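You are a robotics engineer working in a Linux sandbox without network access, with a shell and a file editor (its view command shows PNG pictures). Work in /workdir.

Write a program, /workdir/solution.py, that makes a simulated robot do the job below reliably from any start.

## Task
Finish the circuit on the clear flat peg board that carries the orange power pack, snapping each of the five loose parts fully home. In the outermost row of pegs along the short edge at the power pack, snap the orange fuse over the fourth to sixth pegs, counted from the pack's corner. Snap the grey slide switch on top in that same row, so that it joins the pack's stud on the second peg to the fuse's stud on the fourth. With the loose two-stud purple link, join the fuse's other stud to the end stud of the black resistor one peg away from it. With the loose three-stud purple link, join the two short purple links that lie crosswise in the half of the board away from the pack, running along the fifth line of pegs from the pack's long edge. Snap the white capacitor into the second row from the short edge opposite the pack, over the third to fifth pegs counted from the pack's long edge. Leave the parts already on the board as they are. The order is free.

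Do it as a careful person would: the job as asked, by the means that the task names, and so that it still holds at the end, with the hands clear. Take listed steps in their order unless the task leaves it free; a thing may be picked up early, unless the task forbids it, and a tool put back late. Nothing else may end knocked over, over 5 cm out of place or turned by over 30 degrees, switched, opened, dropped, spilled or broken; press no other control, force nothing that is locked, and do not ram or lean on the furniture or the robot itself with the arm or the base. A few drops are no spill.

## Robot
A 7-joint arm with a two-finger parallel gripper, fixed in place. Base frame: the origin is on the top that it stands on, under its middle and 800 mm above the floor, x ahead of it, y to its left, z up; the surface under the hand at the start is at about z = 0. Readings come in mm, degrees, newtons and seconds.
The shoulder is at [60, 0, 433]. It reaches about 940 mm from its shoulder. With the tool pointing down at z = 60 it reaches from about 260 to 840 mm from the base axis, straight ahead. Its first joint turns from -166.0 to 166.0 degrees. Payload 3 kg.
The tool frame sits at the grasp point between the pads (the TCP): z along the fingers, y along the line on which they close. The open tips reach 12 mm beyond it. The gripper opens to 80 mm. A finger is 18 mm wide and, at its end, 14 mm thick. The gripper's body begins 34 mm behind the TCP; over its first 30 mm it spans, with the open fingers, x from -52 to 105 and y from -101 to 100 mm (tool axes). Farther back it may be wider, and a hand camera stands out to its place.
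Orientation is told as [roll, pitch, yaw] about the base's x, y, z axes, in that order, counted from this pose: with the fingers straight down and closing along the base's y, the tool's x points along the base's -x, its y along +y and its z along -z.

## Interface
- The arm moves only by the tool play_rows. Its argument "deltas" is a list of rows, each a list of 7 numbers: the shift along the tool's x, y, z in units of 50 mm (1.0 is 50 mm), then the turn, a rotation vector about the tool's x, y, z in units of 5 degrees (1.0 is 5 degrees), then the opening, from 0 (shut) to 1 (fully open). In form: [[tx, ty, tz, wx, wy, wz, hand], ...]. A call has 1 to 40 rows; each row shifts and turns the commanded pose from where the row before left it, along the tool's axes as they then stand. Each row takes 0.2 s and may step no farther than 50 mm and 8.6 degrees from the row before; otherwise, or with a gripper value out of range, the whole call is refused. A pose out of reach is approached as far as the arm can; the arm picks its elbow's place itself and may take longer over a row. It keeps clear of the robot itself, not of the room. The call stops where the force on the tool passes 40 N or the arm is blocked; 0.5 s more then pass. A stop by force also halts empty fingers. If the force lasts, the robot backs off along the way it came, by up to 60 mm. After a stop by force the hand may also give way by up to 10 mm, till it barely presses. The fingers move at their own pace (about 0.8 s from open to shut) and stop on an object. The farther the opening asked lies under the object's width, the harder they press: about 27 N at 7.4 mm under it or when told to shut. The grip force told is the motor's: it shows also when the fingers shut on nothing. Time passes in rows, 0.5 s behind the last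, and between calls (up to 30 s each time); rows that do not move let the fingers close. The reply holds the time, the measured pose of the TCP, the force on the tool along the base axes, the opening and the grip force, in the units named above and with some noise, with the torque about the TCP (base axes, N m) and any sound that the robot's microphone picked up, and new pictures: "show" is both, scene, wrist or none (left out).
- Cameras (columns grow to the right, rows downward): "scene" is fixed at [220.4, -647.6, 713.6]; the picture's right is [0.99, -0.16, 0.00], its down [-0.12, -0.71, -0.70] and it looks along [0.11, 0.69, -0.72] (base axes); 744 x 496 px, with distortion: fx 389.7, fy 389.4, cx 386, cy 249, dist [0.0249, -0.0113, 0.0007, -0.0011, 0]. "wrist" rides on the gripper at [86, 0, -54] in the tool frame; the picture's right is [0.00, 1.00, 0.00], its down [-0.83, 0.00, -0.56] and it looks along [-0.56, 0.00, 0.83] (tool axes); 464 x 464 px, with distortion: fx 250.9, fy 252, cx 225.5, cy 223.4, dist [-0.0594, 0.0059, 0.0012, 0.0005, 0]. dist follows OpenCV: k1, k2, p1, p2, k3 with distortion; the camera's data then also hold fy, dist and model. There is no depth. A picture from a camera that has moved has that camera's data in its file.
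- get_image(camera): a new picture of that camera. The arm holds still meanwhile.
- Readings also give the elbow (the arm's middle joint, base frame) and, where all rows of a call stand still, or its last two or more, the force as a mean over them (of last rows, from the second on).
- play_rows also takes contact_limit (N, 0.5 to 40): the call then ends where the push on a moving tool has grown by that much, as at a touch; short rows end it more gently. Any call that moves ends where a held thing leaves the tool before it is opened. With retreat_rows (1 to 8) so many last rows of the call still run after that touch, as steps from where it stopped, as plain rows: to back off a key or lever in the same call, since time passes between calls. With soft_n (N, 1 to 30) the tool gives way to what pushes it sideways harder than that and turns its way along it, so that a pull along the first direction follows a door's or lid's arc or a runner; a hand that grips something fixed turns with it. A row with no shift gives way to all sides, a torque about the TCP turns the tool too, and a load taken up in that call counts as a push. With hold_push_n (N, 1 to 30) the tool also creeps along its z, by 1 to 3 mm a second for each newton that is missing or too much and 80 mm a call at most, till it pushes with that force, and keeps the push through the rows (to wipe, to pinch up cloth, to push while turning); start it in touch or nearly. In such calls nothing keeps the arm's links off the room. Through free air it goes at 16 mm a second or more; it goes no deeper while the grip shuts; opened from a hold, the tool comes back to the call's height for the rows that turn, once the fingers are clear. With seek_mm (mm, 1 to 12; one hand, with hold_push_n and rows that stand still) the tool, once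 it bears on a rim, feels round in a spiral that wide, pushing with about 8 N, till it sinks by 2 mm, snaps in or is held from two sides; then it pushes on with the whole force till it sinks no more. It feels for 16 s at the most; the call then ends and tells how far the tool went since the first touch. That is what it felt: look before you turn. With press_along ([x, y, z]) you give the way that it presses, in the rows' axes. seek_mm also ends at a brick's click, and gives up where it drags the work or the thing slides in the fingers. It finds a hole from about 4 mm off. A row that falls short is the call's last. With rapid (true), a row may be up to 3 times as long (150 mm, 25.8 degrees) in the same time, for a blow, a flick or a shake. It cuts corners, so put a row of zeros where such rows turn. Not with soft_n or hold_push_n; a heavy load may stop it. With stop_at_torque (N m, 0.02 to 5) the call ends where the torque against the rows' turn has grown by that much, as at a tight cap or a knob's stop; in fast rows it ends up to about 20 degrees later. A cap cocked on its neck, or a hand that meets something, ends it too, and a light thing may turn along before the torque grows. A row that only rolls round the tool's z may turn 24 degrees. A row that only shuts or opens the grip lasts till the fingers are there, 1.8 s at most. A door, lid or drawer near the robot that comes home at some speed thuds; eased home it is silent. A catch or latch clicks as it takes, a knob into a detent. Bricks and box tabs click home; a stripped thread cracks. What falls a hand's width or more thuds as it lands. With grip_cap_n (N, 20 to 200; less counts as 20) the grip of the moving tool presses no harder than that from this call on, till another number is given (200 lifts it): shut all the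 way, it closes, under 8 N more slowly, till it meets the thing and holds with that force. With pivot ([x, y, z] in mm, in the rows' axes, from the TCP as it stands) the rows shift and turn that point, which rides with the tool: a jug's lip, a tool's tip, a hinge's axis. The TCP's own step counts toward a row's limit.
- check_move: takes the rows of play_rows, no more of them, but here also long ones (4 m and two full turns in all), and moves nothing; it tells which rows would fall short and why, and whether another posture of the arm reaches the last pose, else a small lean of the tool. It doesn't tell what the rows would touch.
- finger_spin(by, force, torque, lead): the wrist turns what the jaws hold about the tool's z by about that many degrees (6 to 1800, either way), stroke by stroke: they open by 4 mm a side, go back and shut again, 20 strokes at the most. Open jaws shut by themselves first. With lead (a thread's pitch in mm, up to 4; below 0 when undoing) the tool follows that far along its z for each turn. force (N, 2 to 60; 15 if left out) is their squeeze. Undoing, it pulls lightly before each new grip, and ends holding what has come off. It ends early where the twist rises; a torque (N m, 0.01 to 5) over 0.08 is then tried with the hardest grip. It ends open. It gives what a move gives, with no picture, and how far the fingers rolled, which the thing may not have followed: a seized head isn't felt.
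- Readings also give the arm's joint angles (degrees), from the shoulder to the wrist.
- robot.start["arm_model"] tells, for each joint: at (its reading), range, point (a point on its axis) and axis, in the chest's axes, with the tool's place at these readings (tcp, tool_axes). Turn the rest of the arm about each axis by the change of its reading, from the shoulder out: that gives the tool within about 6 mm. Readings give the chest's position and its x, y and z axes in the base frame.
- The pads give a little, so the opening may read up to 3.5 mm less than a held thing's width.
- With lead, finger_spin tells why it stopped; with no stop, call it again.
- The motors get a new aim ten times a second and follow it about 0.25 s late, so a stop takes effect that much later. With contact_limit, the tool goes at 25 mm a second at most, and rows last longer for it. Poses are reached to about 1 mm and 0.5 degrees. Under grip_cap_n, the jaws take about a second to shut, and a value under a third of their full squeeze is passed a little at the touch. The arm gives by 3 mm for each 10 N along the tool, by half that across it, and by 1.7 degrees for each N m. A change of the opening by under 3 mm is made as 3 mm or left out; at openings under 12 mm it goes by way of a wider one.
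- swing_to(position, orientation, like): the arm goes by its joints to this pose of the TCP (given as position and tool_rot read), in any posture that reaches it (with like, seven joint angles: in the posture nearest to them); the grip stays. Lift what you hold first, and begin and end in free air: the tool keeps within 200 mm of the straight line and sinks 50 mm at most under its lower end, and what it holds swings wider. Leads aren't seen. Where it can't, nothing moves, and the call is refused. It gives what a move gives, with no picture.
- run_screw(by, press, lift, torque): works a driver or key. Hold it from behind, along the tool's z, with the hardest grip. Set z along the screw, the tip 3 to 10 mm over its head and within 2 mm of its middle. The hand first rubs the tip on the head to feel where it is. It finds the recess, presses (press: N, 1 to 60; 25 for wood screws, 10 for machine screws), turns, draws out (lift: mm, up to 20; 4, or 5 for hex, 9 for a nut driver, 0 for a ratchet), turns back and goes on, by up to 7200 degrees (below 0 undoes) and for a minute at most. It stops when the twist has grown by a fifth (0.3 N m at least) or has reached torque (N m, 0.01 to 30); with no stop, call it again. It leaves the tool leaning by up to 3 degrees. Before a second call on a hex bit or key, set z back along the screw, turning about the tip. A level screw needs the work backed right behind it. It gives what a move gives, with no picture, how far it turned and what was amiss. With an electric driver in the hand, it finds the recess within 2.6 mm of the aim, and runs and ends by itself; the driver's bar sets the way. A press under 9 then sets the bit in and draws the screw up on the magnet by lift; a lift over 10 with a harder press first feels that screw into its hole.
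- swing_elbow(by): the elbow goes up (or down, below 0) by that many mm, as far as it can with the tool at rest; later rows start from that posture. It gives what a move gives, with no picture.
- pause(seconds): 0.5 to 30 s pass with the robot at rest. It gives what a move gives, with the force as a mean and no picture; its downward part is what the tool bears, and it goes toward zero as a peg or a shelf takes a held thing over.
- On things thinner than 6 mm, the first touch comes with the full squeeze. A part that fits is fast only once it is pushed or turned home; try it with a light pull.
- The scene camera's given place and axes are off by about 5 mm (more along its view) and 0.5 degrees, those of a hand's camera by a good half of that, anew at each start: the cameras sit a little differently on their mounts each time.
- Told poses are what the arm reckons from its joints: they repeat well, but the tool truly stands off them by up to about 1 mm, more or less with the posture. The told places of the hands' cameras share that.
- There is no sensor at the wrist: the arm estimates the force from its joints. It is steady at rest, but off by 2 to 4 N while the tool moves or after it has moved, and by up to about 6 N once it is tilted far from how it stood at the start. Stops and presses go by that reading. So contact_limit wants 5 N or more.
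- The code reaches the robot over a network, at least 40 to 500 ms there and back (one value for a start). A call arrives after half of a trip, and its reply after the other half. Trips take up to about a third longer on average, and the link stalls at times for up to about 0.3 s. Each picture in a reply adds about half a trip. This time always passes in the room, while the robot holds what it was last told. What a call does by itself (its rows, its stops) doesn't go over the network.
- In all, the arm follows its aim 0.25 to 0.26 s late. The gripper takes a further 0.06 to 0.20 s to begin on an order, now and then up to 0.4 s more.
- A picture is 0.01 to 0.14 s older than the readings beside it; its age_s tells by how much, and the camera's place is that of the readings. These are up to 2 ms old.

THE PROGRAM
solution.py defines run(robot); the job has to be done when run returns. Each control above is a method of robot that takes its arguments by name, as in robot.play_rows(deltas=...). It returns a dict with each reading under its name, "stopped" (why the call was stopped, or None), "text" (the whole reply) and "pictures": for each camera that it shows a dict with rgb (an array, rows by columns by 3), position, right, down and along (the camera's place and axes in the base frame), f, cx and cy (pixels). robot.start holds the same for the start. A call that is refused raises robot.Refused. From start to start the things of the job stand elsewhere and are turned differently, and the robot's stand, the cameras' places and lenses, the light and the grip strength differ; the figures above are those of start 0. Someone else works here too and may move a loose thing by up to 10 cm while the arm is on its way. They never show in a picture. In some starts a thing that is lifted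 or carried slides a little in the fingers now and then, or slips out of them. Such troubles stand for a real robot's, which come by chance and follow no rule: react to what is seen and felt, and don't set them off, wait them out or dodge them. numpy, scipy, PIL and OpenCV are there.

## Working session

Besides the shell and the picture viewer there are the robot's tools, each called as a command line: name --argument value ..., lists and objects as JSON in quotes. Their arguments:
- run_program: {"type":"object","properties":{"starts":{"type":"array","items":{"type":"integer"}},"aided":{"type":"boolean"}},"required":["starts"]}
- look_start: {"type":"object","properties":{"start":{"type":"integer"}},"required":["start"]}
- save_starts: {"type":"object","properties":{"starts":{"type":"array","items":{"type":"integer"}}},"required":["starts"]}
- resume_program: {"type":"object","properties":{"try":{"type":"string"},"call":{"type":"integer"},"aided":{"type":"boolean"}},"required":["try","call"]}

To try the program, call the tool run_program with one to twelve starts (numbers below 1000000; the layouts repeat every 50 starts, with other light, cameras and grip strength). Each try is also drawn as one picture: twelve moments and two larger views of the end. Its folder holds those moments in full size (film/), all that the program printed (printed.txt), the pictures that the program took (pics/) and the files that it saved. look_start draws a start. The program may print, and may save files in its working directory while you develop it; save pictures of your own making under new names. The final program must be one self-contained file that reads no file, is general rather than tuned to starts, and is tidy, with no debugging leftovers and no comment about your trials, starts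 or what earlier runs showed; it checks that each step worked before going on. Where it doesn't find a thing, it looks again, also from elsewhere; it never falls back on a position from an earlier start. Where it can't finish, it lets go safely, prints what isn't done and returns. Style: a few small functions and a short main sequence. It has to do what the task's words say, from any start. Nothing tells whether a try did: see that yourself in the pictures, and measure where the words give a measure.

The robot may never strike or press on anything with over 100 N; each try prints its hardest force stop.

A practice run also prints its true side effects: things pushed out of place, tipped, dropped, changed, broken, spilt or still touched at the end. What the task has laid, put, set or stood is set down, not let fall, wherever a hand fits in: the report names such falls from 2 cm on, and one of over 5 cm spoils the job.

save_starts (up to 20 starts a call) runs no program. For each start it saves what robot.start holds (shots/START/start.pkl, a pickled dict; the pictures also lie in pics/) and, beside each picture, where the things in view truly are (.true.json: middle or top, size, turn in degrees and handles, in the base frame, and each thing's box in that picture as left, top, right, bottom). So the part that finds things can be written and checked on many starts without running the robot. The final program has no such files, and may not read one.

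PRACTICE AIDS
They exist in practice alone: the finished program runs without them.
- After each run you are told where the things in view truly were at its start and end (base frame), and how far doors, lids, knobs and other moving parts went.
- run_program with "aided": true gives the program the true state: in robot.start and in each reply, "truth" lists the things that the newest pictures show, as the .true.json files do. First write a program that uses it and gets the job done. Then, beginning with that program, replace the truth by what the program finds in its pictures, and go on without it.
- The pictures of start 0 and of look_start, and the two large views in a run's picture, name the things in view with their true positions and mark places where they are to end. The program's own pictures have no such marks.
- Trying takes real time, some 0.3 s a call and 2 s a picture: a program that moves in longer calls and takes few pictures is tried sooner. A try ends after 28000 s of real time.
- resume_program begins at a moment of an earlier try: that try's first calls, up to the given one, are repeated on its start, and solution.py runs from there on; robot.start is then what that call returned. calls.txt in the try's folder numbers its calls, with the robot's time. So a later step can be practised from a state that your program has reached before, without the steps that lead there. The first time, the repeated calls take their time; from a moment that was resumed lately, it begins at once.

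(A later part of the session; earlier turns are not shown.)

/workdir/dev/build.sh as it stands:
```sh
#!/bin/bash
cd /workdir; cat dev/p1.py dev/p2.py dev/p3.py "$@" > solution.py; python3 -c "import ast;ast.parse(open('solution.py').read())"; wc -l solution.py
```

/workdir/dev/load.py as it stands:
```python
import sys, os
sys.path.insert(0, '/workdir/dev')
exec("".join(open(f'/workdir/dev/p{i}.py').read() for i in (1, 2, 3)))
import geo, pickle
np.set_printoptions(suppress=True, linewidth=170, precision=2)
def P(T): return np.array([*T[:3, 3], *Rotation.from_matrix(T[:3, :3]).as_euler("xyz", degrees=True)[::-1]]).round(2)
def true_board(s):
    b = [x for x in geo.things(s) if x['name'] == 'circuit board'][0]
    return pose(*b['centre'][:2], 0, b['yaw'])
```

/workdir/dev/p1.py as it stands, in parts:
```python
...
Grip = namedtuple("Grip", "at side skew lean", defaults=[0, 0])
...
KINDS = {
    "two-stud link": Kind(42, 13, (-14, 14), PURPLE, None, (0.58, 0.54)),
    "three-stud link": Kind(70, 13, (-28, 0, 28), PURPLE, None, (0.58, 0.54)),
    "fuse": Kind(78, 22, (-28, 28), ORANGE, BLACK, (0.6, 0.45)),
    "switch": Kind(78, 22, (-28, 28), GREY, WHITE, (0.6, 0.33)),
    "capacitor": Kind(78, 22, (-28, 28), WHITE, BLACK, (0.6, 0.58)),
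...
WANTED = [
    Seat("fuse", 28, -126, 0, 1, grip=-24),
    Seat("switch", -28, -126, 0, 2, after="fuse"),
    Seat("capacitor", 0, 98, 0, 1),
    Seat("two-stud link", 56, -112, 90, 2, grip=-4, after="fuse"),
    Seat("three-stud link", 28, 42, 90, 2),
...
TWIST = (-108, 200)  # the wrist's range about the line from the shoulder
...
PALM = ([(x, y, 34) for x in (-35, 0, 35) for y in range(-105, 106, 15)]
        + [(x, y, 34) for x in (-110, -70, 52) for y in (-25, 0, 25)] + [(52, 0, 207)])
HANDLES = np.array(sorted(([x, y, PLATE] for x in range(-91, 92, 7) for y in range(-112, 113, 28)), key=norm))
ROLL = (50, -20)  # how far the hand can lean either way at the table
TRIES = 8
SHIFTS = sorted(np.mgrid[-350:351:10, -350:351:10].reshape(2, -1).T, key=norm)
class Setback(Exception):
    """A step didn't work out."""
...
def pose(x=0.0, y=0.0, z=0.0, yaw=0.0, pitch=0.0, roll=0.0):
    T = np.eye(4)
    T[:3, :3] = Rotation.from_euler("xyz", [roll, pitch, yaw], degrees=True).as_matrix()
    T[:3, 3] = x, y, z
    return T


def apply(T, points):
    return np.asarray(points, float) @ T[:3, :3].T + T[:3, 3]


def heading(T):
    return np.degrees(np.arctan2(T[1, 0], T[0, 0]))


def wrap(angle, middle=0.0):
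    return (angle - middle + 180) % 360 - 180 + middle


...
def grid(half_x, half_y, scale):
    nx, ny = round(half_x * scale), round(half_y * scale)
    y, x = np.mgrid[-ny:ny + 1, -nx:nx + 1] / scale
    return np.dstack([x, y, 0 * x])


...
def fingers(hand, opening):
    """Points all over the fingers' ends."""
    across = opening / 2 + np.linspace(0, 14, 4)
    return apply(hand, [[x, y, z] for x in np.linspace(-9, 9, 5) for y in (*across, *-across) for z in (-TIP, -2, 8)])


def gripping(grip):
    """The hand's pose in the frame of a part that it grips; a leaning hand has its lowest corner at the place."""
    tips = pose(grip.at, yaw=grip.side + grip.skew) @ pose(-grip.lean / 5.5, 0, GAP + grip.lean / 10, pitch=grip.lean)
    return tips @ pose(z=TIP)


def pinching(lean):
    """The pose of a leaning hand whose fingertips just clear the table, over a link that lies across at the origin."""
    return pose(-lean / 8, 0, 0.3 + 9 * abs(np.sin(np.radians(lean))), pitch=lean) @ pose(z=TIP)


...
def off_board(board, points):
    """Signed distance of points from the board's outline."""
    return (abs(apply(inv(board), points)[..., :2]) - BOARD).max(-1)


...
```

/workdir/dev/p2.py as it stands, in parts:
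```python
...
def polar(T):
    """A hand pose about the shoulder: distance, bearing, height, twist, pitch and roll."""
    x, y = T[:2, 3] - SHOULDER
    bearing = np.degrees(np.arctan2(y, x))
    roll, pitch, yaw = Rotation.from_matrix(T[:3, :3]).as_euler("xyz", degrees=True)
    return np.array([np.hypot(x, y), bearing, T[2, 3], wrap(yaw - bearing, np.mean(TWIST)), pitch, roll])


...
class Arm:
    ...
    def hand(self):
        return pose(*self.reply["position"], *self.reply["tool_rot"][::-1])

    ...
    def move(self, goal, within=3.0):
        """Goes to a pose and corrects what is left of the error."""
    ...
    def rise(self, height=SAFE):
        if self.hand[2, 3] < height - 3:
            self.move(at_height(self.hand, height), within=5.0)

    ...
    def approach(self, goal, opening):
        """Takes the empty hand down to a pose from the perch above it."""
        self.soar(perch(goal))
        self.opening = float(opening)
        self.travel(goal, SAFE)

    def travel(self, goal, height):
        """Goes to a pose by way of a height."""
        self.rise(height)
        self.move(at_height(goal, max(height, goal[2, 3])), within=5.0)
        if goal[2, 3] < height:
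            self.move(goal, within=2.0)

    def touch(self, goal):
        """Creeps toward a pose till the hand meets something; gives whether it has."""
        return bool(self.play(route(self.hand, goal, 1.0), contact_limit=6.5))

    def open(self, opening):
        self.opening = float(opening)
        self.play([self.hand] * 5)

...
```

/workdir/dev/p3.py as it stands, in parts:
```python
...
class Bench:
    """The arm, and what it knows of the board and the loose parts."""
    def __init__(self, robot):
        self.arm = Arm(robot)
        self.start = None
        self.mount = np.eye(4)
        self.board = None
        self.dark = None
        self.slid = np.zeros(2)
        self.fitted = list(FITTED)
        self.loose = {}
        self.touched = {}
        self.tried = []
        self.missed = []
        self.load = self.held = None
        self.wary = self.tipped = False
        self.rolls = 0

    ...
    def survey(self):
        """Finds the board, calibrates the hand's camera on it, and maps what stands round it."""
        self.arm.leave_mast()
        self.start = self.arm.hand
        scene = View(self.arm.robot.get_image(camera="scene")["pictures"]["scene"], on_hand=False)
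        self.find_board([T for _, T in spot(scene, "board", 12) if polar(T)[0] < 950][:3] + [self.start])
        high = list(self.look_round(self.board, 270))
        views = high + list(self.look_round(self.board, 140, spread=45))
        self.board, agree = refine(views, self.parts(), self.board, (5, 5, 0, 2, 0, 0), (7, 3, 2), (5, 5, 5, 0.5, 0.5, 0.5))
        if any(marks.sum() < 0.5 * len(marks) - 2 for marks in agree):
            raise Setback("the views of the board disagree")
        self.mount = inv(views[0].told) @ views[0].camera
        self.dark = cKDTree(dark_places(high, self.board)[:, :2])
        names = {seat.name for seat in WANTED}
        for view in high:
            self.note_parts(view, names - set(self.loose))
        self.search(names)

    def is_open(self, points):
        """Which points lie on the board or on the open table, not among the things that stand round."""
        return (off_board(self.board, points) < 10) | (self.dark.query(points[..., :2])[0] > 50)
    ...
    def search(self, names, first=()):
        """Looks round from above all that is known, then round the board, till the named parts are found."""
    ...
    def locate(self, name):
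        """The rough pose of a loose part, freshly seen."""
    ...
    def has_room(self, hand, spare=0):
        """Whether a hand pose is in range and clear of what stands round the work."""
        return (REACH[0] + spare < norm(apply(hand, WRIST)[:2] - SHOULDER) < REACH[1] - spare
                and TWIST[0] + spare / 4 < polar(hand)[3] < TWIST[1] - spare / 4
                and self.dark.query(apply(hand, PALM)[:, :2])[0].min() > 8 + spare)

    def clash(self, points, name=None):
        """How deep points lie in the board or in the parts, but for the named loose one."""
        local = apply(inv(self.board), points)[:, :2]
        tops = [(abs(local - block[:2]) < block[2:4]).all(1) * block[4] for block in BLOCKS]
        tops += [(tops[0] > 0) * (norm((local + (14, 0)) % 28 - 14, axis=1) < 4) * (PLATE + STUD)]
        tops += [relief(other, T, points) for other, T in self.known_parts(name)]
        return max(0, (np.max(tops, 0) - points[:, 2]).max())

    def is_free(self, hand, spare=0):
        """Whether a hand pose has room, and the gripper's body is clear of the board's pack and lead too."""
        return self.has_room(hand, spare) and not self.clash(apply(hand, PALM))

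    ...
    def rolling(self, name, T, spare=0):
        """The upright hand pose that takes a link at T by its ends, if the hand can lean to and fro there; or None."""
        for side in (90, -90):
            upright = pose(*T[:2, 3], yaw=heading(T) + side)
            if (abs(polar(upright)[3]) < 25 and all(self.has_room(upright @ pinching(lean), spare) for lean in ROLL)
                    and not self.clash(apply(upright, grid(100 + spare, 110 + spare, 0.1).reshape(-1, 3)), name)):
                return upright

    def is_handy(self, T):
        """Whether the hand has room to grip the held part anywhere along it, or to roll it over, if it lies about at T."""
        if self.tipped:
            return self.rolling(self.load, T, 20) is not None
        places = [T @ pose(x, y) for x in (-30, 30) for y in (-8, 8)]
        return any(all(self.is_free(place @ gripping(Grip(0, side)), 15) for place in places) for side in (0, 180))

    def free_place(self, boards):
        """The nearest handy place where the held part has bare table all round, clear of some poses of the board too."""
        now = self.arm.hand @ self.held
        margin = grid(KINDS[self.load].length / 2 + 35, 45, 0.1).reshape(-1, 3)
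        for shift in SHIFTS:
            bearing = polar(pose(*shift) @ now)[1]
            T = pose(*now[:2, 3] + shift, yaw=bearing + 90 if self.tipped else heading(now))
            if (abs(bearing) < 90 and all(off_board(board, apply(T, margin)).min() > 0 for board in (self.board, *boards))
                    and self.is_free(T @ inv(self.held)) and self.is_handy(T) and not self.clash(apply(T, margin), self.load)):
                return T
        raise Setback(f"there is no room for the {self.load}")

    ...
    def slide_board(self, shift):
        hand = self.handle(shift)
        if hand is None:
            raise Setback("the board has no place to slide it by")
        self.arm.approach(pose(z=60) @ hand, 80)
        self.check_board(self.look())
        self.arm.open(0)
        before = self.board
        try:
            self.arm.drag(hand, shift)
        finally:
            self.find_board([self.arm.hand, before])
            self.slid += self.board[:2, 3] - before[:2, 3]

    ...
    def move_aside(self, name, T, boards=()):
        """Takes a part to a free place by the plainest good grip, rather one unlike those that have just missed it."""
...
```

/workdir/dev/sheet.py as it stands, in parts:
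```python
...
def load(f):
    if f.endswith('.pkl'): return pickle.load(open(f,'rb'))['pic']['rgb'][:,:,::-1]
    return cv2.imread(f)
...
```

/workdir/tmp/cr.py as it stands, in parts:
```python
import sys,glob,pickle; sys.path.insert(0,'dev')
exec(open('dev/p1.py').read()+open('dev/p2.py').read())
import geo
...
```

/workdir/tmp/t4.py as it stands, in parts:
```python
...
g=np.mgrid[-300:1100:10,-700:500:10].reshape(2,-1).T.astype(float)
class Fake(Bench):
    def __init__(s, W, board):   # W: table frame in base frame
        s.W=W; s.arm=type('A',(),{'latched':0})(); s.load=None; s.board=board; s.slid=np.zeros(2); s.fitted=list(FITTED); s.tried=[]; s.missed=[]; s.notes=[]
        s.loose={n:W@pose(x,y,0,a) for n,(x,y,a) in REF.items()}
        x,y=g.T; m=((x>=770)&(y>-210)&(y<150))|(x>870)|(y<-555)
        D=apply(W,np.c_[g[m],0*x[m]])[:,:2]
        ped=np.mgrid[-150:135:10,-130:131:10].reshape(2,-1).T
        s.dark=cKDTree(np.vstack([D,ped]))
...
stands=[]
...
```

View /workdir/runs/040_start59/film.png

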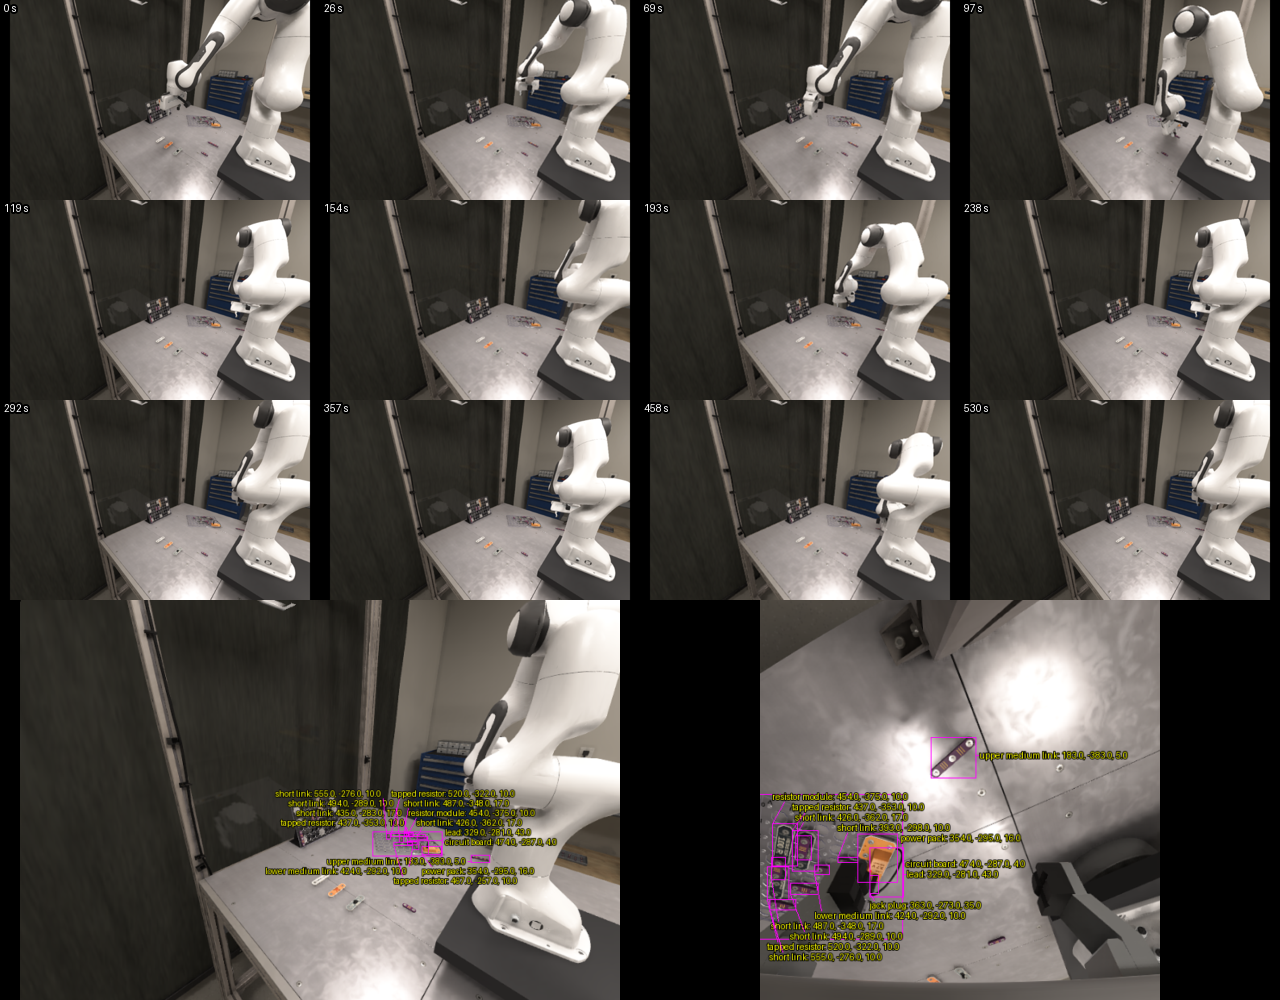

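```bash
cd /workdir; for r in 039_start16 040_start16 040_start63; do echo == $r; python3 dev/L.py $r | cut -c1-150; done; cat tmp/sets.py | head -40
```

```text
== 039_start16
 ON BOARD three-stud link [269.6 200. -0.4 0.2 0. ] rel [336. -92. -0. 164.] 
#61 survey/tip/rise/move t137.1 [377.9 78.0 83.2] [0.1 -31.8 91.0] F [0.5 -2.1 -0.2] w 80.1 0.0 stopped in row 4: the arm was blocked (forearm on some
!! SETBACK stopped in row 4: the arm was blocked (forearm on something outside)
#63 free_hand/rise/move t139.6 [379.0 78.9 82.8] [0.0 -32.0 91.1] F [0.4 -1.2 0.6] w 80.1 0.0 stopped in row 2: the arm was blocked (forearm on someth
!! SETBACK stopped in row 2: the arm was blocked (forearm on something outside)
#65 free_hand/rise/move t141.6 [379.4 81.7 85.0] [-0.1 -32.2 91.6] F [1.0 -2.0 1.2] w 80.1 0.1 stopped in row 2: the arm was blocked (forearm on somet
!! SETBACK stopped in row 2: the arm was blocked (forearm on something outside)
#67 free_hand/rise/move t143.6 [379.2 84.5 86.5] [0.0 -32.3 91.9] F [1.6 -2.1 1.8] w 80.1 0.1 stopped in row 2: the arm was blocked (forearm on someth
!! SETBACK stopped in row 2: the arm was blocked (forearm on something outside)
#69 free_hand/rise/move t145.5 [379.2 86.5 87.8] [0.0 -32.4 92.3] F [1.1 -1.7 1.5] w 80.1 0.0 stopped in row 2: the arm was blocked (forearm on someth
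!! SETBACK stopped in row 2: the arm was blocked (forearm on something outside)
#71 free_hand/rise/move t147.8 [378.2 92.6 91.8] [0.0 -32.7 93.0] F [0.8 -1.2 1.6] w 80.1 0.0 stopped in row 2: the arm was blocked (forearm on someth
!! SETBACK stopped in row 2: the arm was blocked (forearm on something outside)
#73 free_hand/rise/move t149.9 [377.6 96.0 94.0] [0.0 -32.9 93.3] F [1.9 -1.0 1.2] w 80.1 0.0 stopped in row 2: the arm was blocked (forearm on someth
!! SETBACK stopped in row 2: the arm was blocked (forearm on something outside)
 DROP-TRUTH upper [379.0 68.0 5.0] t155
 ON BOARD three-stud link [379.1 68.6 3. 0.4 0. ] rel [268. 64. 3. 164.] TIPPED
#125 survey/tip/touch t250.1 [378.8 68.0 15.5] [-0.2 -32.1 90.3] F [2.0 -2.1 1.0] w 69.4 34.1 stopped in row 12: the force on the tool passed its limi
#127 survey/tip/rise/move t253.8 [379.3 72.6 77.0] [-0.3 -32.0 90.9] F [1.3 -2.3 1.0] w 79.5 0.1 stopped in row 4: the arm was blocked (forearm on som
!! SETBACK stopped in row 4: the arm was blocked (forearm on something outside)
#129 free_hand/rise/move t255.7 [379.7 75.1 78.8] [-0.4 -32.1 91.5] F [1.0 -1.7 0.5] w 79.5 0.2 stopped in row 2: the arm was blocked (forearm on some
!! SETBACK stopped in row 2: the arm was blocked (forearm on something outside)
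#131 free_hand/rise/move t257.6 [379.9 78.8 81.2] [-0.6 -32.3 92.3] F [0.6 -1.0 0.3] w 79.5 0.0 stopped in row 2: the arm was blocked (forearm on some
!! SETBACK stopped in row 2: the arm was blocked (forearm on something outside)
#133 free_hand/rise/move t259.5 [379.2 82.7 83.8] [-0.5 -32.5 92.8] F [1.5 -0.6 0.0] w 79.5 0.0 stopped in row 2: the arm was blocked (forearm on some
!! SETBACK stopped in row 2: the arm was blocked (forearm on something outside)
#135 free_hand/rise/move t261.5 [379.5 84.8 85.0] [-0.6 -32.5 93.2] F [1.7 -1.5 -0.3] w 79.5 0.2 stopped in row 2: the arm was blocked (forearm on som
!! SETBACK stopped in row 2: the arm was blocked (forearm on something outside)
#137 free_hand/rise/move t263.4 [379.0 88.5 87.4] [-0.6 -32.7 93.6] F [1.7 -2.0 -0.6] w 79.5 0.1 stopped in row 2: the arm was blocked (forearm on som
!! SETBACK stopped in row 2: the arm was blocked (forearm on something outside)
#139 free_hand/rise/move t265.4 [379.3 90.8 89.4] [-0.7 -32.8 94.0] F [0.7 -2.3 -0.8] w 79.5 0.1 stopped in row 2: the arm was blocked (forearm on som
!! SETBACK stopped in row 2: the arm was blocked (forearm on something outside)
#141 free_hand/rise/move t267.4 [379.0 95.0 92.0] [-0.7 -33.0 94.7] F [0.7 -2.0 -0.1] w 79.5 0.1 stopped in row 2: the arm was blocked (forearm on som
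!! SETBACK stopped in row 2: the arm was blocked (forearm on something outside)
#143 rise/move t269.3 [379.1 97.8 93.9] [-0.7 -33.1 95.3] F [0.5 -1.5 0.5] w 79.5 0.1 stopped in row 2: the arm was blocked (forearm on something outs
!! SETBACK stopped in row 2: the arm was blocked (forearm on something outside)
== 040_start16
 ON BOARD three-stud link [269.6 200. -0.3 0. 0.3] rel [337. -92. -0. 164.] 
 DROP-TRUTH upper [118.0 393.0 5.0] t155
 DROP-TRUTH short [257.0 485.0 5.0] t155 upper [118.0 393.0 5.0] t155
 ON BOARD two-stud link [256.6 486.4 3.5 152.7 0. ] rel [ 271. -371. 4. -43.] TIPPED
 ROLL two-stud link [256.6 486.4 0. 62.7]
 DROP-TRUTH short [261.0 495.0 7.0] t90 upper [118.0 393.0 5.0] t155
 ON BOARD two-stud link [261. 494.5 0.4 153.7 0. ] rel [ 265. -378. 0. -42.] TIPPED
 ROLL two-stud link [261. 494.5 0. 63.7]
 DROP-TRUTH upper [118.0 393.0 5.0] t155
 ON BOARD three-stud link [117.9 393.3 4.2 170.1 0. ] rel [ 430. -319. 4. -26.] TIPPED
 ROLL three-stud link [117.9 393.3 0. 80.1]
#170 roll_over/approach/travel/move t360.7 [117.6 392.8 87.1] [0.0 -20.1 80.0] F [0.1 -1.4 1.1] w 80.1 0.1 out of reach approached as far as the arm c
#171 roll_over/approach/travel/move t361.6 [117.8 392.8 83.1] [0.1 -19.4 79.9] F [0.4 -0.7 0.9] w 80.1 0.1 out of reach approached as far as the arm c
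#172 roll_over/approach/travel/move t362.6 [117.8 393.0 80.4] [0.1 -19.4 79.9] F [0.3 -0.9 1.4] w 80.1 0.0 out of reach approached as far as the arm c
#173 roll_over/approach/travel/move t363.5 [117.8 393.3 77.1] [0.1 -19.4 79.9] F [0.0 -1.0 1.2] w 80.1 0.0 out of reach approached as far as the arm c
!! SETBACK a pose is out of reach
 ON BOARD three-stud link [118.2 393.1 3.8 170.7 0. ] rel [ 430. -319. 4. -25.] TIPPED
 ROLL three-stud link [118.2 393.1 0. 80.7]
#187 roll_over/approach/travel/move t391.6 [118.0 392.3 87.3] [-0.1 -19.8 80.8] F [0.4 -0.8 0.4] w 80.1 0.0 out of reach approached as far as the arm 
#188 roll_over/approach/travel/move t392.5 [118.3 392.2 82.9] [-0.1 -19.8 80.8] F [0.0 -0.2 0.0] w 80.1 0.1 out of reach approached as far as the arm 
#189 roll_over/approach/travel/move t393.4 [117.6 393.5 80.2] [0.0 -19.4 80.8] F [0.0 -0.4 0.1] w 80.1 0.1 out of reach approached as far as the arm c
#190 roll_over/approach/travel/move t394.3 [118.0 393.3 76.4] [0.0 -19.3 80.8] F [0.9 0.0 0.9] w 80.1 0.1 out of reach approached as far as the arm ca
!! SETBACK a pose is out of reach
 ON BOARD three-stud link [118. 393. 3.7 170.1 0. ] rel [ 430. -319. 4. -26.] TIPPED
 ROLL three-stud link [118. 393. 0. 80.1]
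 DROP-TRUTH upper [119.0 401.0 7.0] t90
 ON BOARD three-stud link [135.1 397.8 0.6 170.9 0. ] rel [ 412. -319. 1. -25.] TIPPED
 ROLL three-stud link [135.1 397.8 0. 80.9]
#237 roll_over/roll_over/travel/move t485.4 [134.7 393.4 26.2] [-0.1 -19.9 80.9] F [0.5 -0.1 4.8] w 0.0 0.0 stopped in row 2: the force on the tool pa
!! SETBACK stopped in row 2: the force on the tool passed its limit at 42 N (the readings are from after the stop)
 ON BOARD three-stud link [116.6 391. -0.3 170.3 -0.2] rel [ 432. -317. -0. -26.] 
== 040_start63
 DROP-TRUTH upper [386.0 247.0 5.0] t155
 DROP-TRUTH short [536.0 270.0 5.0] t155 upper [386.0 247.0 5.0] t155
 ON BOARD two-stud link [535.1 269.7 4. 121.8 0. ] rel [-109. -275. 4. 89.] TIPPED
 ROLL two-stud link [535.1 269.7 0. 31.8]
 DROP-TRUTH short [547.0 277.0 5.0] t155 upper [386.0 247.0 5.0] t155
 ON BOARD two-stud link [546.1 276.2 3.7 118.2 0. ] rel [ -97. -276. 4. 85.] TIPPED
 ROLL two-stud link [546.1 276.2 0. 28.2]
 DROP-TRUTH short [561.0 285.0 5.0] t155 upper [386.0 247.0 5.0] t155
 ON BOARD two-stud link [559.4 284.1 3.3 122.9 0. ] rel [ -81. -277. 3. 90.] TIPPED
 ROLL two-stud link [559.4 284.1 0. 32.9]
 DROP-TRUTH short [545.0 274.0 5.0] t155 upper [386.0 247.0 5.0] t155
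 ON BOARD two-stud link [545.6 274.4 3.8 123.7 0. ] rel [ -98. -277. 4. 91.] TIPPED
 ROLL two-stud link [545.6 274.4 0. 33.7]
 DROP-TRUTH short [537.0 270.0 5.0] t155 upper [386.0 247.0 5.0] t155
 ON BOARD two-stud link [536.4 269.8 3.4 125.3 0. ] rel [-108. -276. 3. 93.] TIPPED
 ROLL two-stud link [536.4 269.8 0. 35.3]
 DROP-TRUTH short [548.0 280.0 5.0] t155 upper [386.0 247.0 5.0] t155
 ON BOARD two-stud link [547.1 279. 3. 130.5 0. ] rel [ -94. -274. 3. 98.] TIPPED
 ROLL two-stud link [547.1 279. 0. 40.5]
 DROP-TRUTH short [561.0 291.0 5.0] t155 upper [386.0 247.0 5.0] t155
 ON BOARD two-stud link [560.1 291. 3.3 131.2 0. ] rel [ -77. -271. 3. 98.] TIPPED
 ROLL two-stud link [560.1 291. 0. 41.2]
 DROP-TRUTH short [557.0 288.0 7.0] t90 upper [386.0 247.0 5.0] t155
 ON BOARD two-stud link [556.7 288. 1.9 131.3 0. ] rel [ -81. -272. 2. 99.] TIPPED
 ROLL two-stud link [556.7 288. 0. 41.3]
#257 fetch/roll_over/roll_over/open t587.9 [554.0 286.8 14.7] [-0.1 -19.7 41.6] F [-0.9 -0.7 2.0] w 69.8 0.0 stopped in row 1: the force on the tool p
#263 roll_over/roll_over/travel/move t597.5 [558.6 290.6 27.5] [0.1 50.2 41.5] F [-2.8 0.1 3.7] w 0.0 0.0 stopped in row 2: the force on the tool pass
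!! SETBACK stopped in row 2: the force on the tool passed its limit at 47 N (the readings are from after the stop)
 DROP-TRUTH short [556.0 289.0 7.0] t90 upper [386.0 247.0 5.0] t155
 ON BOARD two-stud link [555.6 289.3 1.2 130.8 0. ] rel [ -80. -269. 1. 98.] TIPPED
 ROLL two-stud link [555.6 289.3 0. 40.8]
 DROP-TRUTH short [563.0 295.0 5.0] t155 upper [386.0 247.0 5.0] t155
 ON BOARD two-stud link [562.2 294.6 2.9 135. 0. ] rel [ -72. -268. 3. 103.] TIPPED
 DROP-TRUTH short [552.0 275.0 5.0] t155 upper [386.0 247.0 5.0] t155
 ON BOARD two-stud link [551.1 274.7 3.5 121.9 0. ] rel [ -93. -280. 4. 89.] TIPPED
 ROLL two-stud link [551.1 274.7 0. 31.9]
#327 roll_over/roll_over/release/open t740.7 [550.3 274.4 14.6] [0.2 -19.8 31.5] F [0.2 -0.7 2.1] w 46.4 0.2 stopped in row 1: the force on the tool p
 DROP-TRUTH short [562.0 282.0 5.0] t155 upper [386.0 247.0 5.0] t155
 ON BOARD two-stud link [561.1 281.9 3.7 119. 0. ] rel [ -79. -279. 4. 87.] TIPPED
 ROLL two-stud link [561.1 281.9 0. 29. ]
 DROP-TRUTH short [557.0 279.0 7.0] t90 upper [386.0 247.0 5.0] t155
 ON BOARD two-stud link [556.4 278.9 0.9 116.3 0. ] rel [ -85. -279. 1. 84.] TIPPED
 ROLL two-stud link [556.4 278.9 0. 26.3]
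 DROP-TRUTH upper [386.0 247.0 5.0] t155
 ON BOARD two-stud link [555.7 278.6 -0.5 120.2 0.6] rel [ -86. -278. -1. 88.] 
 ON BOARD three-stud link [385.8 247.6 4.3 126.7 0. ] rel [-247. -213. 4. 94.] TIPPED
 ROLL three-stud link [385.8 247.6 0. 36.7]
 DROP-TRUTH upper [392.0 252.0 7.0] t90
 ON BOARD three-stud link [391.9 251.3 0. 127.7 0. ] rel [-238. -214. 0. 95.] TIPPED
 ROLL three-stud link [391.9 251.3 0. 37.7]
exec(open('/workdir/dev/load.py').read())
import re,glob,os
TN={'two-stud link':'short link','three-stud link':'upper medium link','fuse':'fuse module','switch':'slide switch module','capacitor':'capacitor module'}
def mount_of(run):
    for l in open(f'runs/{run}/log.txt'):
        m=re.search(r"refine board .*'\] \[(.*)\]",l)
        if m: return pose(*map(float,m[1].split()))
def load_view(run,k,mount=None):
    d=geo.lp(f"runs/{run}/v{k:03d}.pkl"); return View(d['pic'],mount_of(run) if mount is None else mount),d['truth']
def board_of(truths):
    b=[t for tr in truths for t in tr if t['name']=='circuit board'][0]; return pose(*b['centre'][:2],0,b['yaw'])
```

```bash
cd /workdir; python3 - <<'E'
import pickle,glob
seen=set()
for f in sorted(glob.glob('runs/040_start63/v*.pkl')):
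    d=pickle.load(open(f,'rb'))
    for x in d['truth'] or []:
        if x['name']=='short link' and x.get('tilt',0)>45:
            k=str(x['centre'])
            if k not in seen:
                seen.add(k); print(f[-8:],{a:b for a,b in x.items() if a not in('box','name')})
E
sed -n '/#9[0-9] /,/#12[0-9] /p' runs/040_start63/log.txt | grep -v "PIC\|refine\|soar" | cut -c1-170 | head -40
```

```text
v083.pkl {'centre': [536.0, 270.0, 5.0], 'size': [13.0, 42.0, 10.0], 'yaw': -150.0, 'tilt': 155, 'foot_top_z': [-3.0, 12.0]}
v106.pkl {'centre': [547.0, 277.0, 5.0], 'size': [13.0, 42.0, 10.0], 'yaw': -150.0, 'tilt': 155, 'foot_top_z': [-3.0, 12.0]}
v129.pkl {'centre': [561.0, 285.0, 5.0], 'size': [13.0, 42.0, 10.0], 'yaw': -145.0, 'tilt': 155, 'foot_top_z': [-3.0, 12.0]}
v152.pkl {'centre': [545.0, 274.0, 5.0], 'size': [13.0, 42.0, 10.0], 'yaw': -147.0, 'tilt': 155, 'foot_top_z': [-3.0, 12.0]}
v175.pkl {'centre': [537.0, 270.0, 5.0], 'size': [13.0, 42.0, 10.0], 'yaw': -146.0, 'tilt': 155, 'foot_top_z': [-3.0, 12.0]}
v198.pkl {'centre': [548.0, 280.0, 5.0], 'size': [13.0, 42.0, 10.0], 'yaw': -139.0, 'tilt': 155, 'foot_top_z': [-3.0, 12.0]}
v221.pkl {'centre': [561.0, 291.0, 5.0], 'size': [13.0, 42.0, 10.0], 'yaw': -139.0, 'tilt': 155, 'foot_top_z': [-3.0, 12.0]}
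v244.pkl {'centre': [557.0, 288.0, 7.0], 'size': [13.0, 42.0, 10.0], 'yaw': 41.0, 'tilt': 90, 'foot_top_z': [0.0, 13.0]}
v268.pkl {'centre': [556.0, 289.0, 7.0], 'size': [13.0, 42.0, 10.0], 'yaw': 41.0, 'tilt': 90, 'foot_top_z': [0.0, 13.0]}
v289.pkl {'centre': [563.0, 295.0, 5.0], 'size': [13.0, 42.0, 10.0], 'yaw': -136.0, 'tilt': 155, 'foot_top_z': [-3.0, 12.0]}
v311.pkl {'centre': [552.0, 275.0, 5.0], 'size': [13.0, 42.0, 10.0], 'yaw': -151.0, 'tilt': 155, 'foot_top_z': [-3.0, 12.0]}
v332.pkl {'centre': [562.0, 282.0, 5.0], 'size': [13.0, 42.0, 10.0], 'yaw': -150.0, 'tilt': 155, 'foot_top_z': [-3.0, 12.0]}
v353.pkl {'centre': [557.0, 279.0, 7.0], 'size': [13.0, 42.0, 10.0], 'yaw': 27.0, 'tilt': 90, 'foot_top_z': [0.0, 13.0]}
   ON BOARD two-stud link [535.1 269.7   4.  121.8   0. ] rel [-109. -275.    4.   89.] TIPPED
   ROLL two-stud link [535.1 269.7   0.   31.8]
#93 roll_over/approach/travel/move t227.8 [537.1, 270.8, 95.3] [-0.4, 49.9, 31.5] F [-0.7, 1.6, -2.6] w 79.6 0.1 
#94 roll_over/approach/travel/move t229.1 [536.8, 270.6, 29.5] [0.3, 50.1, 32.1] F [-3.0, 1.2, -1.4] w 79.6 0.0 
#95 fetch/roll_over/roll_over/touch t233.0 [538.2, 272.0, 14.6] [0.2, 50.0, 32.0] F [-2.6, 1.8, -0.7] w 79.6 0.2 
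#96 fetch/roll_over/roll_over/open t235.2 [538.3, 271.8, 14.5] [0.0, 50.0, 31.5] F [-1.5, 0.7, -0.5] w 41.4 30.5  mean force: [-1.67, 0.86, -0.44]
#97 roll_over/travel/rise/move t236.4 [538.1, 271.7, 35.3] [0.0, 50.0, 31.5] F [0.1, 0.9, -2.5] w 41.4 31.0 
#98 roll_over/roll_over/travel/move t239.6 [533.4, 268.9, 34.5] [0.0, -20.0, 31.8] F [1.1, -1.0, 2.6] w 41.4 31.1 
#99 roll_over/roll_over/travel/move t240.8 [533.9, 268.7, 23.1] [0.0, -20.0, 31.9] F [0.7, 0.2, 3.7] w 41.4 30.6 
#100 fetch/roll_over/roll_over/touch t243.9 [534.5, 268.8, 14.6] [0.0, -20.0, 31.9] F [1.4, 1.2, 2.6] w 41.4 30.7 stopped in row 11: the force on the tool changed by as m
#101 roll_over/roll_over/release/open t245.9 [534.5, 268.8, 14.6] [0.0, -20.0, 31.9] F [1.0, 1.6, 2.2] w 46.4 0.0  mean force: [1.12, 1.48, 2.22]
#102 roll_over/roll_over/release/move t247.2 [534.3, 269.0, 39.4] [0.0, -20.0, 31.9] F [1.6, 0.4, 2.9] w 46.4 0.0 
   DROP-TRUTH short [547.0, 277.0, 5.0] t155 upper [386.0, 247.0, 5.0] t155
   ON BOARD two-stud link [546.1 276.2   3.7 118.2   0. ] rel [ -97. -276.    4.   85.] TIPPED
   ROLL two-stud link [546.1 276.2   0.   28.2]
#116 roll_over/approach/travel/move t278.9 [548.5, 278.0, 95.5] [0.1, 50.0, 28.4] F [-0.5, 1.2, -2.3] w 79.6 0.0 
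#117 roll_over/approach/travel/move t280.3 [548.4, 277.5, 28.8] [0.1, 50.0, 28.4] F [-1.5, 0.9, -2.1] w 79.6 0.0 
#118 fetch/roll_over/roll_over/touch t284.0 [548.5, 277.3, 15.7] [0.1, 49.9, 28.4] F [-2.1, 0.9, -2.0] w 79.6 0.0 
#119 fetch/roll_over/roll_over/open t286.4 [548.3, 277.6, 15.3] [-0.5, 49.8, 27.9] F [-0.7, 0.2, -2.1] w 41.4 30.8  mean force: [-1.07, 0.33, -2.21]
#120 roll_over/travel/rise/move t287.6 [548.8, 277.7, 35.4] [-0.5, 49.8, 27.9] F [-1.7, 0.5, -3.3] w 41.4 30.9 
```

```bash
cd /workdir; mkdir -p dev/old5; cp dev/p?.py dev/old5/; python3 - <<'E'
import re
def sub(f,a,b):
    s=open(f).read(); assert s.count(a)==1,(a,s.count(a)); open(f,'w').write(s.replace(a,b))
sub('dev/p1.py','''        + [(x, y, 34) for x in (-110, -70, 52) for y in (-25, 0, 25)] + [(52, 0, 207)])''',
'''        + [(x, y, z) for x, z in ((-110, 34), (-70, 34), (52, 40)) for y in (-25, 0, 25)] + [(52, 0, 207)])''')
sub('dev/p1.py','''ROLL = (50, -20)  # how far the hand can lean either way at the table
''','''ROLL = (50, -24)  # how far the hand can lean either way at the table
ROLL_REACH = (485, 565)  # distances from the shoulder at which it can
''')
sub('dev/p3.py','''            if (abs(polar(upright)[3]) < 25 and all(self.has_room(upright @ pinching(lean), spare) for lean in ROLL)
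                    and not self.clash(apply(upright, grid(100 + spare, 110 + spare, 0.1).reshape(-1, 3)), name)):
                return upright
''','''            distance, _, _, twist, _, _ = polar(upright)
            hands = [upright @ pose(x * spare, y * spare) @ pinching(lean) for lean in ROLL for x in (-1, 1) for y in (-1, 1)]
            if (abs(twist) < 25 and ROLL_REACH[0] + spare < distance < ROLL_REACH[1] - spare
                    and all(self.is_free(hand) and not self.clash(fingers(hand, 80), name) for hand in hands)):
                return upright
''')
sub('dev/p3.py','self.rolling(self.load, T, 20)','self.rolling(self.load, T, 10)')
sub('dev/p3.py','''        self.dark = None
''','''        self.dark = None
        self.bearings = []
''')
sub('dev/p3.py','''        self.search(names)

''','''        self.search(names)
        self.bearings = [polar(T)[1] for T in (self.board, *self.loose.values())]

''')
sub('dev/p3.py','''            if (abs(bearing) < 90 and all(off_board(board, apply(T, margin)).min() > 0 for board in (self.board, *boards))
''','''            if (min(self.bearings) - 25 < bearing < max(self.bearings) + 25
                    and all(off_board(board, apply(T, margin)).min() > 0 for board in (self.board, *boards))
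''')
sub('dev/p3.py','''        arm.open(0)
        self.load, self.held = name, inv(arm.hand) @ self.loose[name]
''','''        arm.open(0)
        if abs(arm.reply["gripper_width"] - KINDS[name].length) > 4:
            arm.open(80)
            raise Setback(f"the {name} isn't held by its ends")
        self.load, self.held = name, inv(arm.hand) @ self.loose[name]
''')
sub('tmp/t4.py',"s.notes=[]\n","s.notes=[]; s.tipped=False; s.touched={}\n")
sub('tmp/t4.py',"        x,y=g.T;","        s.bearings=[polar(T)[1] for T in (board,*s.loose.values())]\n        x,y=g.T;")
E
cat > tmp/t5.py <<'E'
src=open('/workdir/tmp/t4.py').read().split('if len(sys.argv)<2')[0]; exec(src)
# where can a tipped link be rolled?
for s in range(20):
    out=[]
    for state in ('all','links'):
      for name in ('two-stud link','three-stud link'):
        f=Fake(stands[s],true_board(s)); t=time.time()
        if state=='links':
            for n in ('fuse','switch','capacitor'): del f.loose[n]
        f.tipped=True; T=f.loose[name]; f.arm.hand=T@gripping(Grip(0,0)); 
        if not TWIST[0]<polar(f.arm.hand)[3]<TWIST[1]: f.arm.hand=T@gripping(Grip(0,180))
        f.load=name; f.held=inv(f.arm.hand)@T
        try:
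            R=f.free_place(()); out.append(f"{apply(inv(f.W),R[:3,3])[:2].round().astype(int)} {time.time()-t:.0f}s")
        except Setback: out.append(f'NONE {time.time()-t:.0f}s')
    print(s,apply(inv(f.W),f.board[:3,3])[:2].round(),*out,flush=True)
E
python3 tmp/t4.py > tmp/t4.out & python3 tmp/t5.py; wait; cat tmp/t4.out
```

```text
0 [ 457. -135.] [450 310] 1s [520 280] 2s [530 160] 1s [530 160] 1s
1 [ 516. -108.] [ 290 -120] 1s [ 280 -120] 0s [ 290 -120] 1s [ 280 -120] 0s
2 [ 608. -116.] [370 290] 1s [420 260] 2s [430 230] 1s [480 170] 1s
3 [479. -44.] [263  77] 0s [242 -50] 0s [263  77] 0s [242 -50] 0s
4 [ 606. -244.] [400  10] 1s [320 -90] 0s [400  10] 1s [320 -90] 0s
5 [ 451. -237.] [310  50] 0s [270 -50] 0s [310  50] 0s [270 -50] 0s
6 [ 367. -235.] [270  70] 0s [260 -20] 0s [270  70] 0s [260 -20] 0s
7 [ 352. -227.] [340 260] 1s [510  60] 1s [400 210] 1s [510  60] 1s
8 [ 457. -242.] [330  40] 0s [270 -50] 0s [330  40] 0s [270 -50] 0s
9 [ 474. -287.] [450 310] 2s [520 280] 3s [530 160] 1s [550  80] 1s
10 [ 541. -258.] [539  56] 2s [539  21] 1s [517 134] 1s [539  21] 1s
11 [ 448. -262.] [310  50] 0s [270 -50] 0s [310  50] 0s [270 -50] 0s
12 [583.  -9.] [440 270] 1s [ 540 -190] 1s [500 180] 1s [ 540 -190] 1s
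13 [ 510. -179.] [420  40] 1s [ 210 -190] 1s [420  70] 1s [ 210 -190] 1s
14 [ 408. -239.] [263  77] 0s [242 -50] 0s [263  77] 0s [242 -50] 0s
15 [ 517. -243.] [539  56] 2s [539   7] 1s [517 134] 1s [539   7] 1s
16 [619. -47.] [270 210] 1s [270 210] 2s [390 120] 1s [400 110] 1s
17 [ 502. -105.] [440 270] 1s [ 500 -290] 1s [500 180] 1s [530 110] 1s
18 [ 464. -114.] [277  63] 0s [263 -43] 0s [277  63] 0s [263 -43] 0s
19 [ 522. -138.] [440 270] 1s [430 280] 2s [500 180] 1s [540  90] 1s
0 aside-two130(3,0,24) aside-thr178(0,0,32) (1s)
1 B44/l0/o69 B44/l0/o69 (1s)
2 aside-two78(0,0,12) aside-thr136(0,0,32) B70/l0/o69 B70/l0/o69 (1s)
3 push-cap100(0,20,24) B80/l0/o91 B80/l0/o91 (1s)
4 B196/l10/o93 B196/l10/o93 (1s)
5 cap@0 B166/l0/o56 fus@0 swi@0 B166/l0/o56 (1s)
6 aside-cap120(0,20,24) AT(510,280) B162/l14/o71 B162/l14/o71 (2s)
7 B117/l4/o63 aside-thr120(0,0,24) B117/l4/o63 (1s)
8 B142/l1/o56 B142/l1/o56 (1s)
9 aside-two130(3,0,24) aside-thr136(0,0,32) thr@0 (1s)
10 aside-two111(0,0,24) aside-thr120(0,0,32) (1s)
11 B136/l0/o91 B136/l0/o91 (1s)
12 aside-thr169(0,0,32) B70/l0/o56 aside-two108(0,0,24) B70/l0/o56 (2s)
13 thr@0 (0s)
14 push-thr133(0,0,0) AT(199,63) B160/l8/o90 aside-cap64(0,20,24) B160/l8/o90 (1s)
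15 aside-two111(0,0,24) aside-thr120(0,0,32) (1s)
16 aside-thr58(0,0,12) (0s)
17 aside-two113(0,0,24) aside-thr214(0,0,32) (1s)
18 B70/l0/o91 B70/l0/o91 (0s)
19 aside-two108(0,0,24) aside-thr169(0,0,32) (1s)
```

```bash
cd /workdir; sed -i 's/min(self.bearings) - 25 < bearing < max(self.bearings) + 25/min(self.bearings) - 18 < bearing < max(self.bearings) + 18/' dev/p3.py
cat > dev/x6.py <<'E'

# ---- development: rolls a link round and round, by the truth
_survey = Bench.survey
def truth(self, name):
    tn = {'two-stud link': 'short link', 'three-stud link': 'upper medium link'}[name]
    for cam in ("scene", "wrist"):
        tr = self.arm.robot.get_image(camera=cam)["truth"]
        c = [x for x in tr if x["name"] == tn and norm(np.array(x["centre"][:2]) - self.arm.hand[:2, 3]) < 70]
        if c: return c[0]
    return None
def show(x): return "-" if x is None else f"t{x.get('tilt',0)}z{x['centre'][2]:.0f}"
def survey(self):
    _survey(self)
    arm = self.arm
    for name, offs in (("two-stud link", (0, -3, -5)), ("three-stud link", (0, -3))):
        T = self.locate(name); self.tipped = True
        self.move_aside(name, T)
        U = self.rolling(name, self.loose[name]); up = U
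        for off in offs:
            out = []
            for k in range(7):
                arm.approach(pose(z=15) @ up @ pose(off) @ pinching(50), 80) if k == 0 and off == 0 else (arm.open(80), arm.travel(pose(z=15) @ up @ pose(off) @ pinching(50), 50))
                arm.touch(up @ pose(off) @ pinching(50)); arm.open(0)
                a = truth(self, name); w = arm.reply["gripper_width"]
                if w < 30: out.append(f"[empty {show(a)}]"); arm.open(80); arm.rise(50); continue
                arm.travel(pose(z=8) @ U @ pinching(-24), 35); arm.touch(pose(z=-2) @ U @ pinching(-24))
                b = truth(self, name); z = arm.hand[2, 3]
                arm.open(w + 5); arm.move(pose(z=35) @ arm.hand)
                c = truth(self, name)
                out.append(f"[{show(a)} {show(b)} h{z:.1f} > {show(c)}]")
                up = pose(*c["centre"][:2], 0, heading(U) + wrap(2 * (c["yaw"] - heading(U))) / 2)
            print(name[:3], off, *out)
        self.loose[name] = up @ pose(yaw=90); arm.rise()
    self.fitted += WANTED; self.tried += WANTED
Bench.survey = survey
E
dev/build.sh dev/dbg.py dev/x6.py
```

```text
1221 solution.py
```

run_program --starts '[13]' --aided true

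```text
start 13: the program ran to its end; ended at 2126 s after 994 calls; force stops 0; side effects: link f tipped; link h tipped; picture: runs/041_start13/film.png
truly, at the start (base frame, mm): circuit board middle [479.0, 560.0, 4.0], turned 33.0 degrees; lead middle [457.0, 417.0, 43.0]; upper medium link middle [350.0, 320.0, 5.0], turned 0.0 degrees; jack plug middle [453.0, 452.0, 35.0], turned 33.0 degrees; power pack middle [474.0, 440.0, 16.0], turned 33.0 degrees; short link middle [481.0, 478.0, 10.0], turned 33.0 degrees; short link middle [230.0, 320.0, 5.0], turned 0.0 degrees; short link middle [548.0, 504.0, 17.0], turned 33.0 degrees; lower medium link middle [478.0, 510.0, 10.0], turned 33.0 degrees; short link middle [470.0, 521.0, 17.0], turned 33.0 degrees; tapped resistor middle [540.0, 516.0, 10.0], turned 33.0 degrees; resistor module middle [564.0, 531.0, 10.0], turned 33.0 degrees; tapped resistor middle [448.0, 557.0, 10.0], turned 33.0 degrees; short link middle [541.0, 567.0, 17.0], turned 33.0 degrees; short link middle [483.0, 579.0, 10.0], turned 33.0 degrees; fan middle [378.0, -185.0, 51.0], turned to -0.0 degrees (shut 0.0, open 360.0)
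truly, at the end (base frame, mm): circuit board middle [479.0, 560.0, 4.0], turned 33.0 degrees; upper medium link middle [495.0, 263.0, 7.0], turned 31.0 degrees; lead middle [457.0, 417.0, 43.0]; jack plug middle [453.0, 452.0, 35.0], turned 33.0 degrees; power pack middle [474.0, 440.0, 16.0], turned 33.0 degrees; short link middle [481.0, 478.0, 10.0], turned 33.0 degrees; short link middle [548.0, 504.0, 17.0], turned 33.0 degrees; lower medium link middle [478.0, 510.0, 10.0], turned 33.0 degrees; short link middle [470.0, 521.0, 17.0], turned 33.0 degrees; tapped resistor middle [540.0, 516.0, 10.0], turned 33.0 degrees; resistor module middle [564.0, 531.0, 10.0], turned 33.0 degrees; tapped resistor middle [448.0, 557.0, 10.0], turned 33.0 degrees; short link middle [541.0, 567.0, 17.0], turned 33.0 degrees; short link middle [483.0, 579.0, 10.0], turned 33.0 degrees; short link middle [272.0, 496.0, 5.0], turned -113.0 degrees; tapped resistor middle [519.0, 602.0, 10.0], turned 33.0 degrees
truly, parts that move: fan turns from 0 (shut) to 360 (open) degrees: -0 at the start, -0 to -0 on the way, -0 at the end; main switch slides from 0 (shut) to 6 (open) mm: 0 at the start, 0 to 0 on the way, 0 at the end
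two 0 [t0z5 t74z9 h14.9 > t90z7] [t90z7 t164z10 h15.0 > t155z5] [t155z5 t131z10 h15.0 > t155z5] [t155z6 t131z10 h15.2 > t155z5] [t155z5 t131z8 h15.3 > t155z5] [t155z7 t81z9 h15.1 > t90z7] [t90z7 t16z9 h14.9 > t0z5]
two -3 [t0z5 t74z12 h15.0 > t90z7] [t90z7 t164z12 h14.9 > t155z5] [t155z5 t81z11 h15.1 > t155z5] [t155z6 t131z12 h15.2 > t0z5] [t0z5 t74z11 h15.0 > t90z7] [t90z7 t162z13 h15.1 > t155z5] [t155z6 t130z11 h15.2 > t155z5]
# 327 Setback: stopped in row 2: the held thing left the tool; the commanded pose is now the measured one
# 393 Setback: stopped in row 9: the held thing left the tool; the commanded pose is now the measured one
# 432 Setback: stopped in row 2: the held thing left the tool; the commanded pose is now the measured one
two 0 [t90z7 t16z8 h15.1 > t0z5] [t0z5 t74z10 h15.0 > t90z7] [t90z7 t164z10 h15.0 > t155z5] [t155z6 t131z10 h15.3 > t155z5] [t156z7 t130z9 h15.0 > t155z5] [t155z5 t131z9 h15.0 > t155z5] [t155z5 t131z11 h15.2 > t155z5]
two -3 [t155z5 t131z12 h15.2 > t155z5] [t155z5 t81z14 h14.9 > t155z5] [t155z5 t130z12 h15.1 > t0z5] [t0z5 t74z12 h15.0 > t90z7] [t90z7 t164z13 h15.3 > t155z5] [t156z5 t81z13 h15.1 > t155z5] [t155z5 t131z13 h15.2 > t0z5]
two -5 [t0z5 t74z16 h14.9 > t155z5] [t155z6 t81z15 h15.0 > t155z5] [t155z6 t130z14 h14.9 > t155z5] [t155z5 t131z13 h15.0 > t0z5] [t0z5 t74z14 h15.2 > t90z7] [t90z7 t163z14 h15.1 > t155z5] [t155z5 t130z15 h15.3 > t155z5]
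thr 0 [t0z5 t74z9 h15.1 > t90z7] [t90z7 t164z9 h15.2 > t155z5] [t156z6 t82z9 h14.9 > t90z7] [t90z7 t16z9 h15.1 > t0z5] [t0z5 t74z9 h15.2 > t90z7] [t90z7 t164z10 h15.2 > t155z5] [t155z5 t81z10 h15.0 > t90z7]
thr -3 [t90z7 t16z13 h15.2 > t0z5] [t0z5 t74z12 h15.2 > t90z7] [t90z7 t164z14 h15.0 > t155z5] [t155z5 t132z11 h15.0 > t155z5] [t155z5 t81z12 h14.9 > t155z5] [t155z5 t131z13 h15.1 > t0z5] [t0z5 t74z12 h15.4 > t90z7]
Snapped home: the fuse.
Snapped home: the switch.
Snapped home: the capacitor.
Snapped home: the two-stud link.
Snapped home: the three-stud link.
```

```bash
cd /workdir; sed -i 's/(("two-stud link", (0, -3, -5)), ("three-stud link", (0, -3)))/(("two-stud link", (2, 3.5, 5)), ("three-stud link", (2, 3.5)))/; s/if k == 0 and off == 0 else/if k == 0 and off == offs[0] else/' dev/x6.py; dev/build.sh dev/dbg.py dev/x6.py; python3 dev/L.py 041_start13 318 330 | cut -c1-200
```

```text
1221 solution.py
 DROP-TRUTH short [263.0 477.0 7.0] t90
#319 survey/open t693.9 [259.9 469.4 50.0] [0.3 -24.0 66.5] F [-1.7 -1.8 -0.8] w 79.7 0.1 
#320 survey/travel/move t697.7 [262.6 474.5 50.4] [-0.4 49.8 80.8] F [2.3 0.7 -0.6] w 79.7 0.1 
#321 survey/travel/move t699.1 [262.4 475.0 29.2] [0.2 50.2 81.2] F [3.9 -0.3 -0.5] w 79.7 0.1 
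#322 survey/touch t703.1 [262.1 474.8 15.4] [0.2 50.1 81.2] F [1.9 -1.4 1.5] w 79.7 0.0 
#323 survey/open t705.7 [262.2 475.0 15.5] [0.1 50.1 80.7] F [1.3 -1.6 1.7] w 40.5 29.7 
 DROP-TRUTH short [262.0 477.0 7.0] t90
#325 survey/travel/rise/move t707.7 [261.8 474.8 35.1] [0.1 50.1 80.7] F [3.2 -1.2 0.8] w 40.5 29.7 
#326 survey/travel/move t711.7 [261.3 468.7 35.1] [-0.2 -24.1 66.8] F [-0.3 -0.2 -0.7] w 40.5 29.6 
#327 survey/travel/move t713.0 [259.7 469.5 22.6] [-0.1 -23.9 66.9] F [0.2 0.9 -3.8] w 16.5 0.0 stopped in row 2: the held thing left the tool
!! SETBACK stopped in row 2: the held thing left the tool
```

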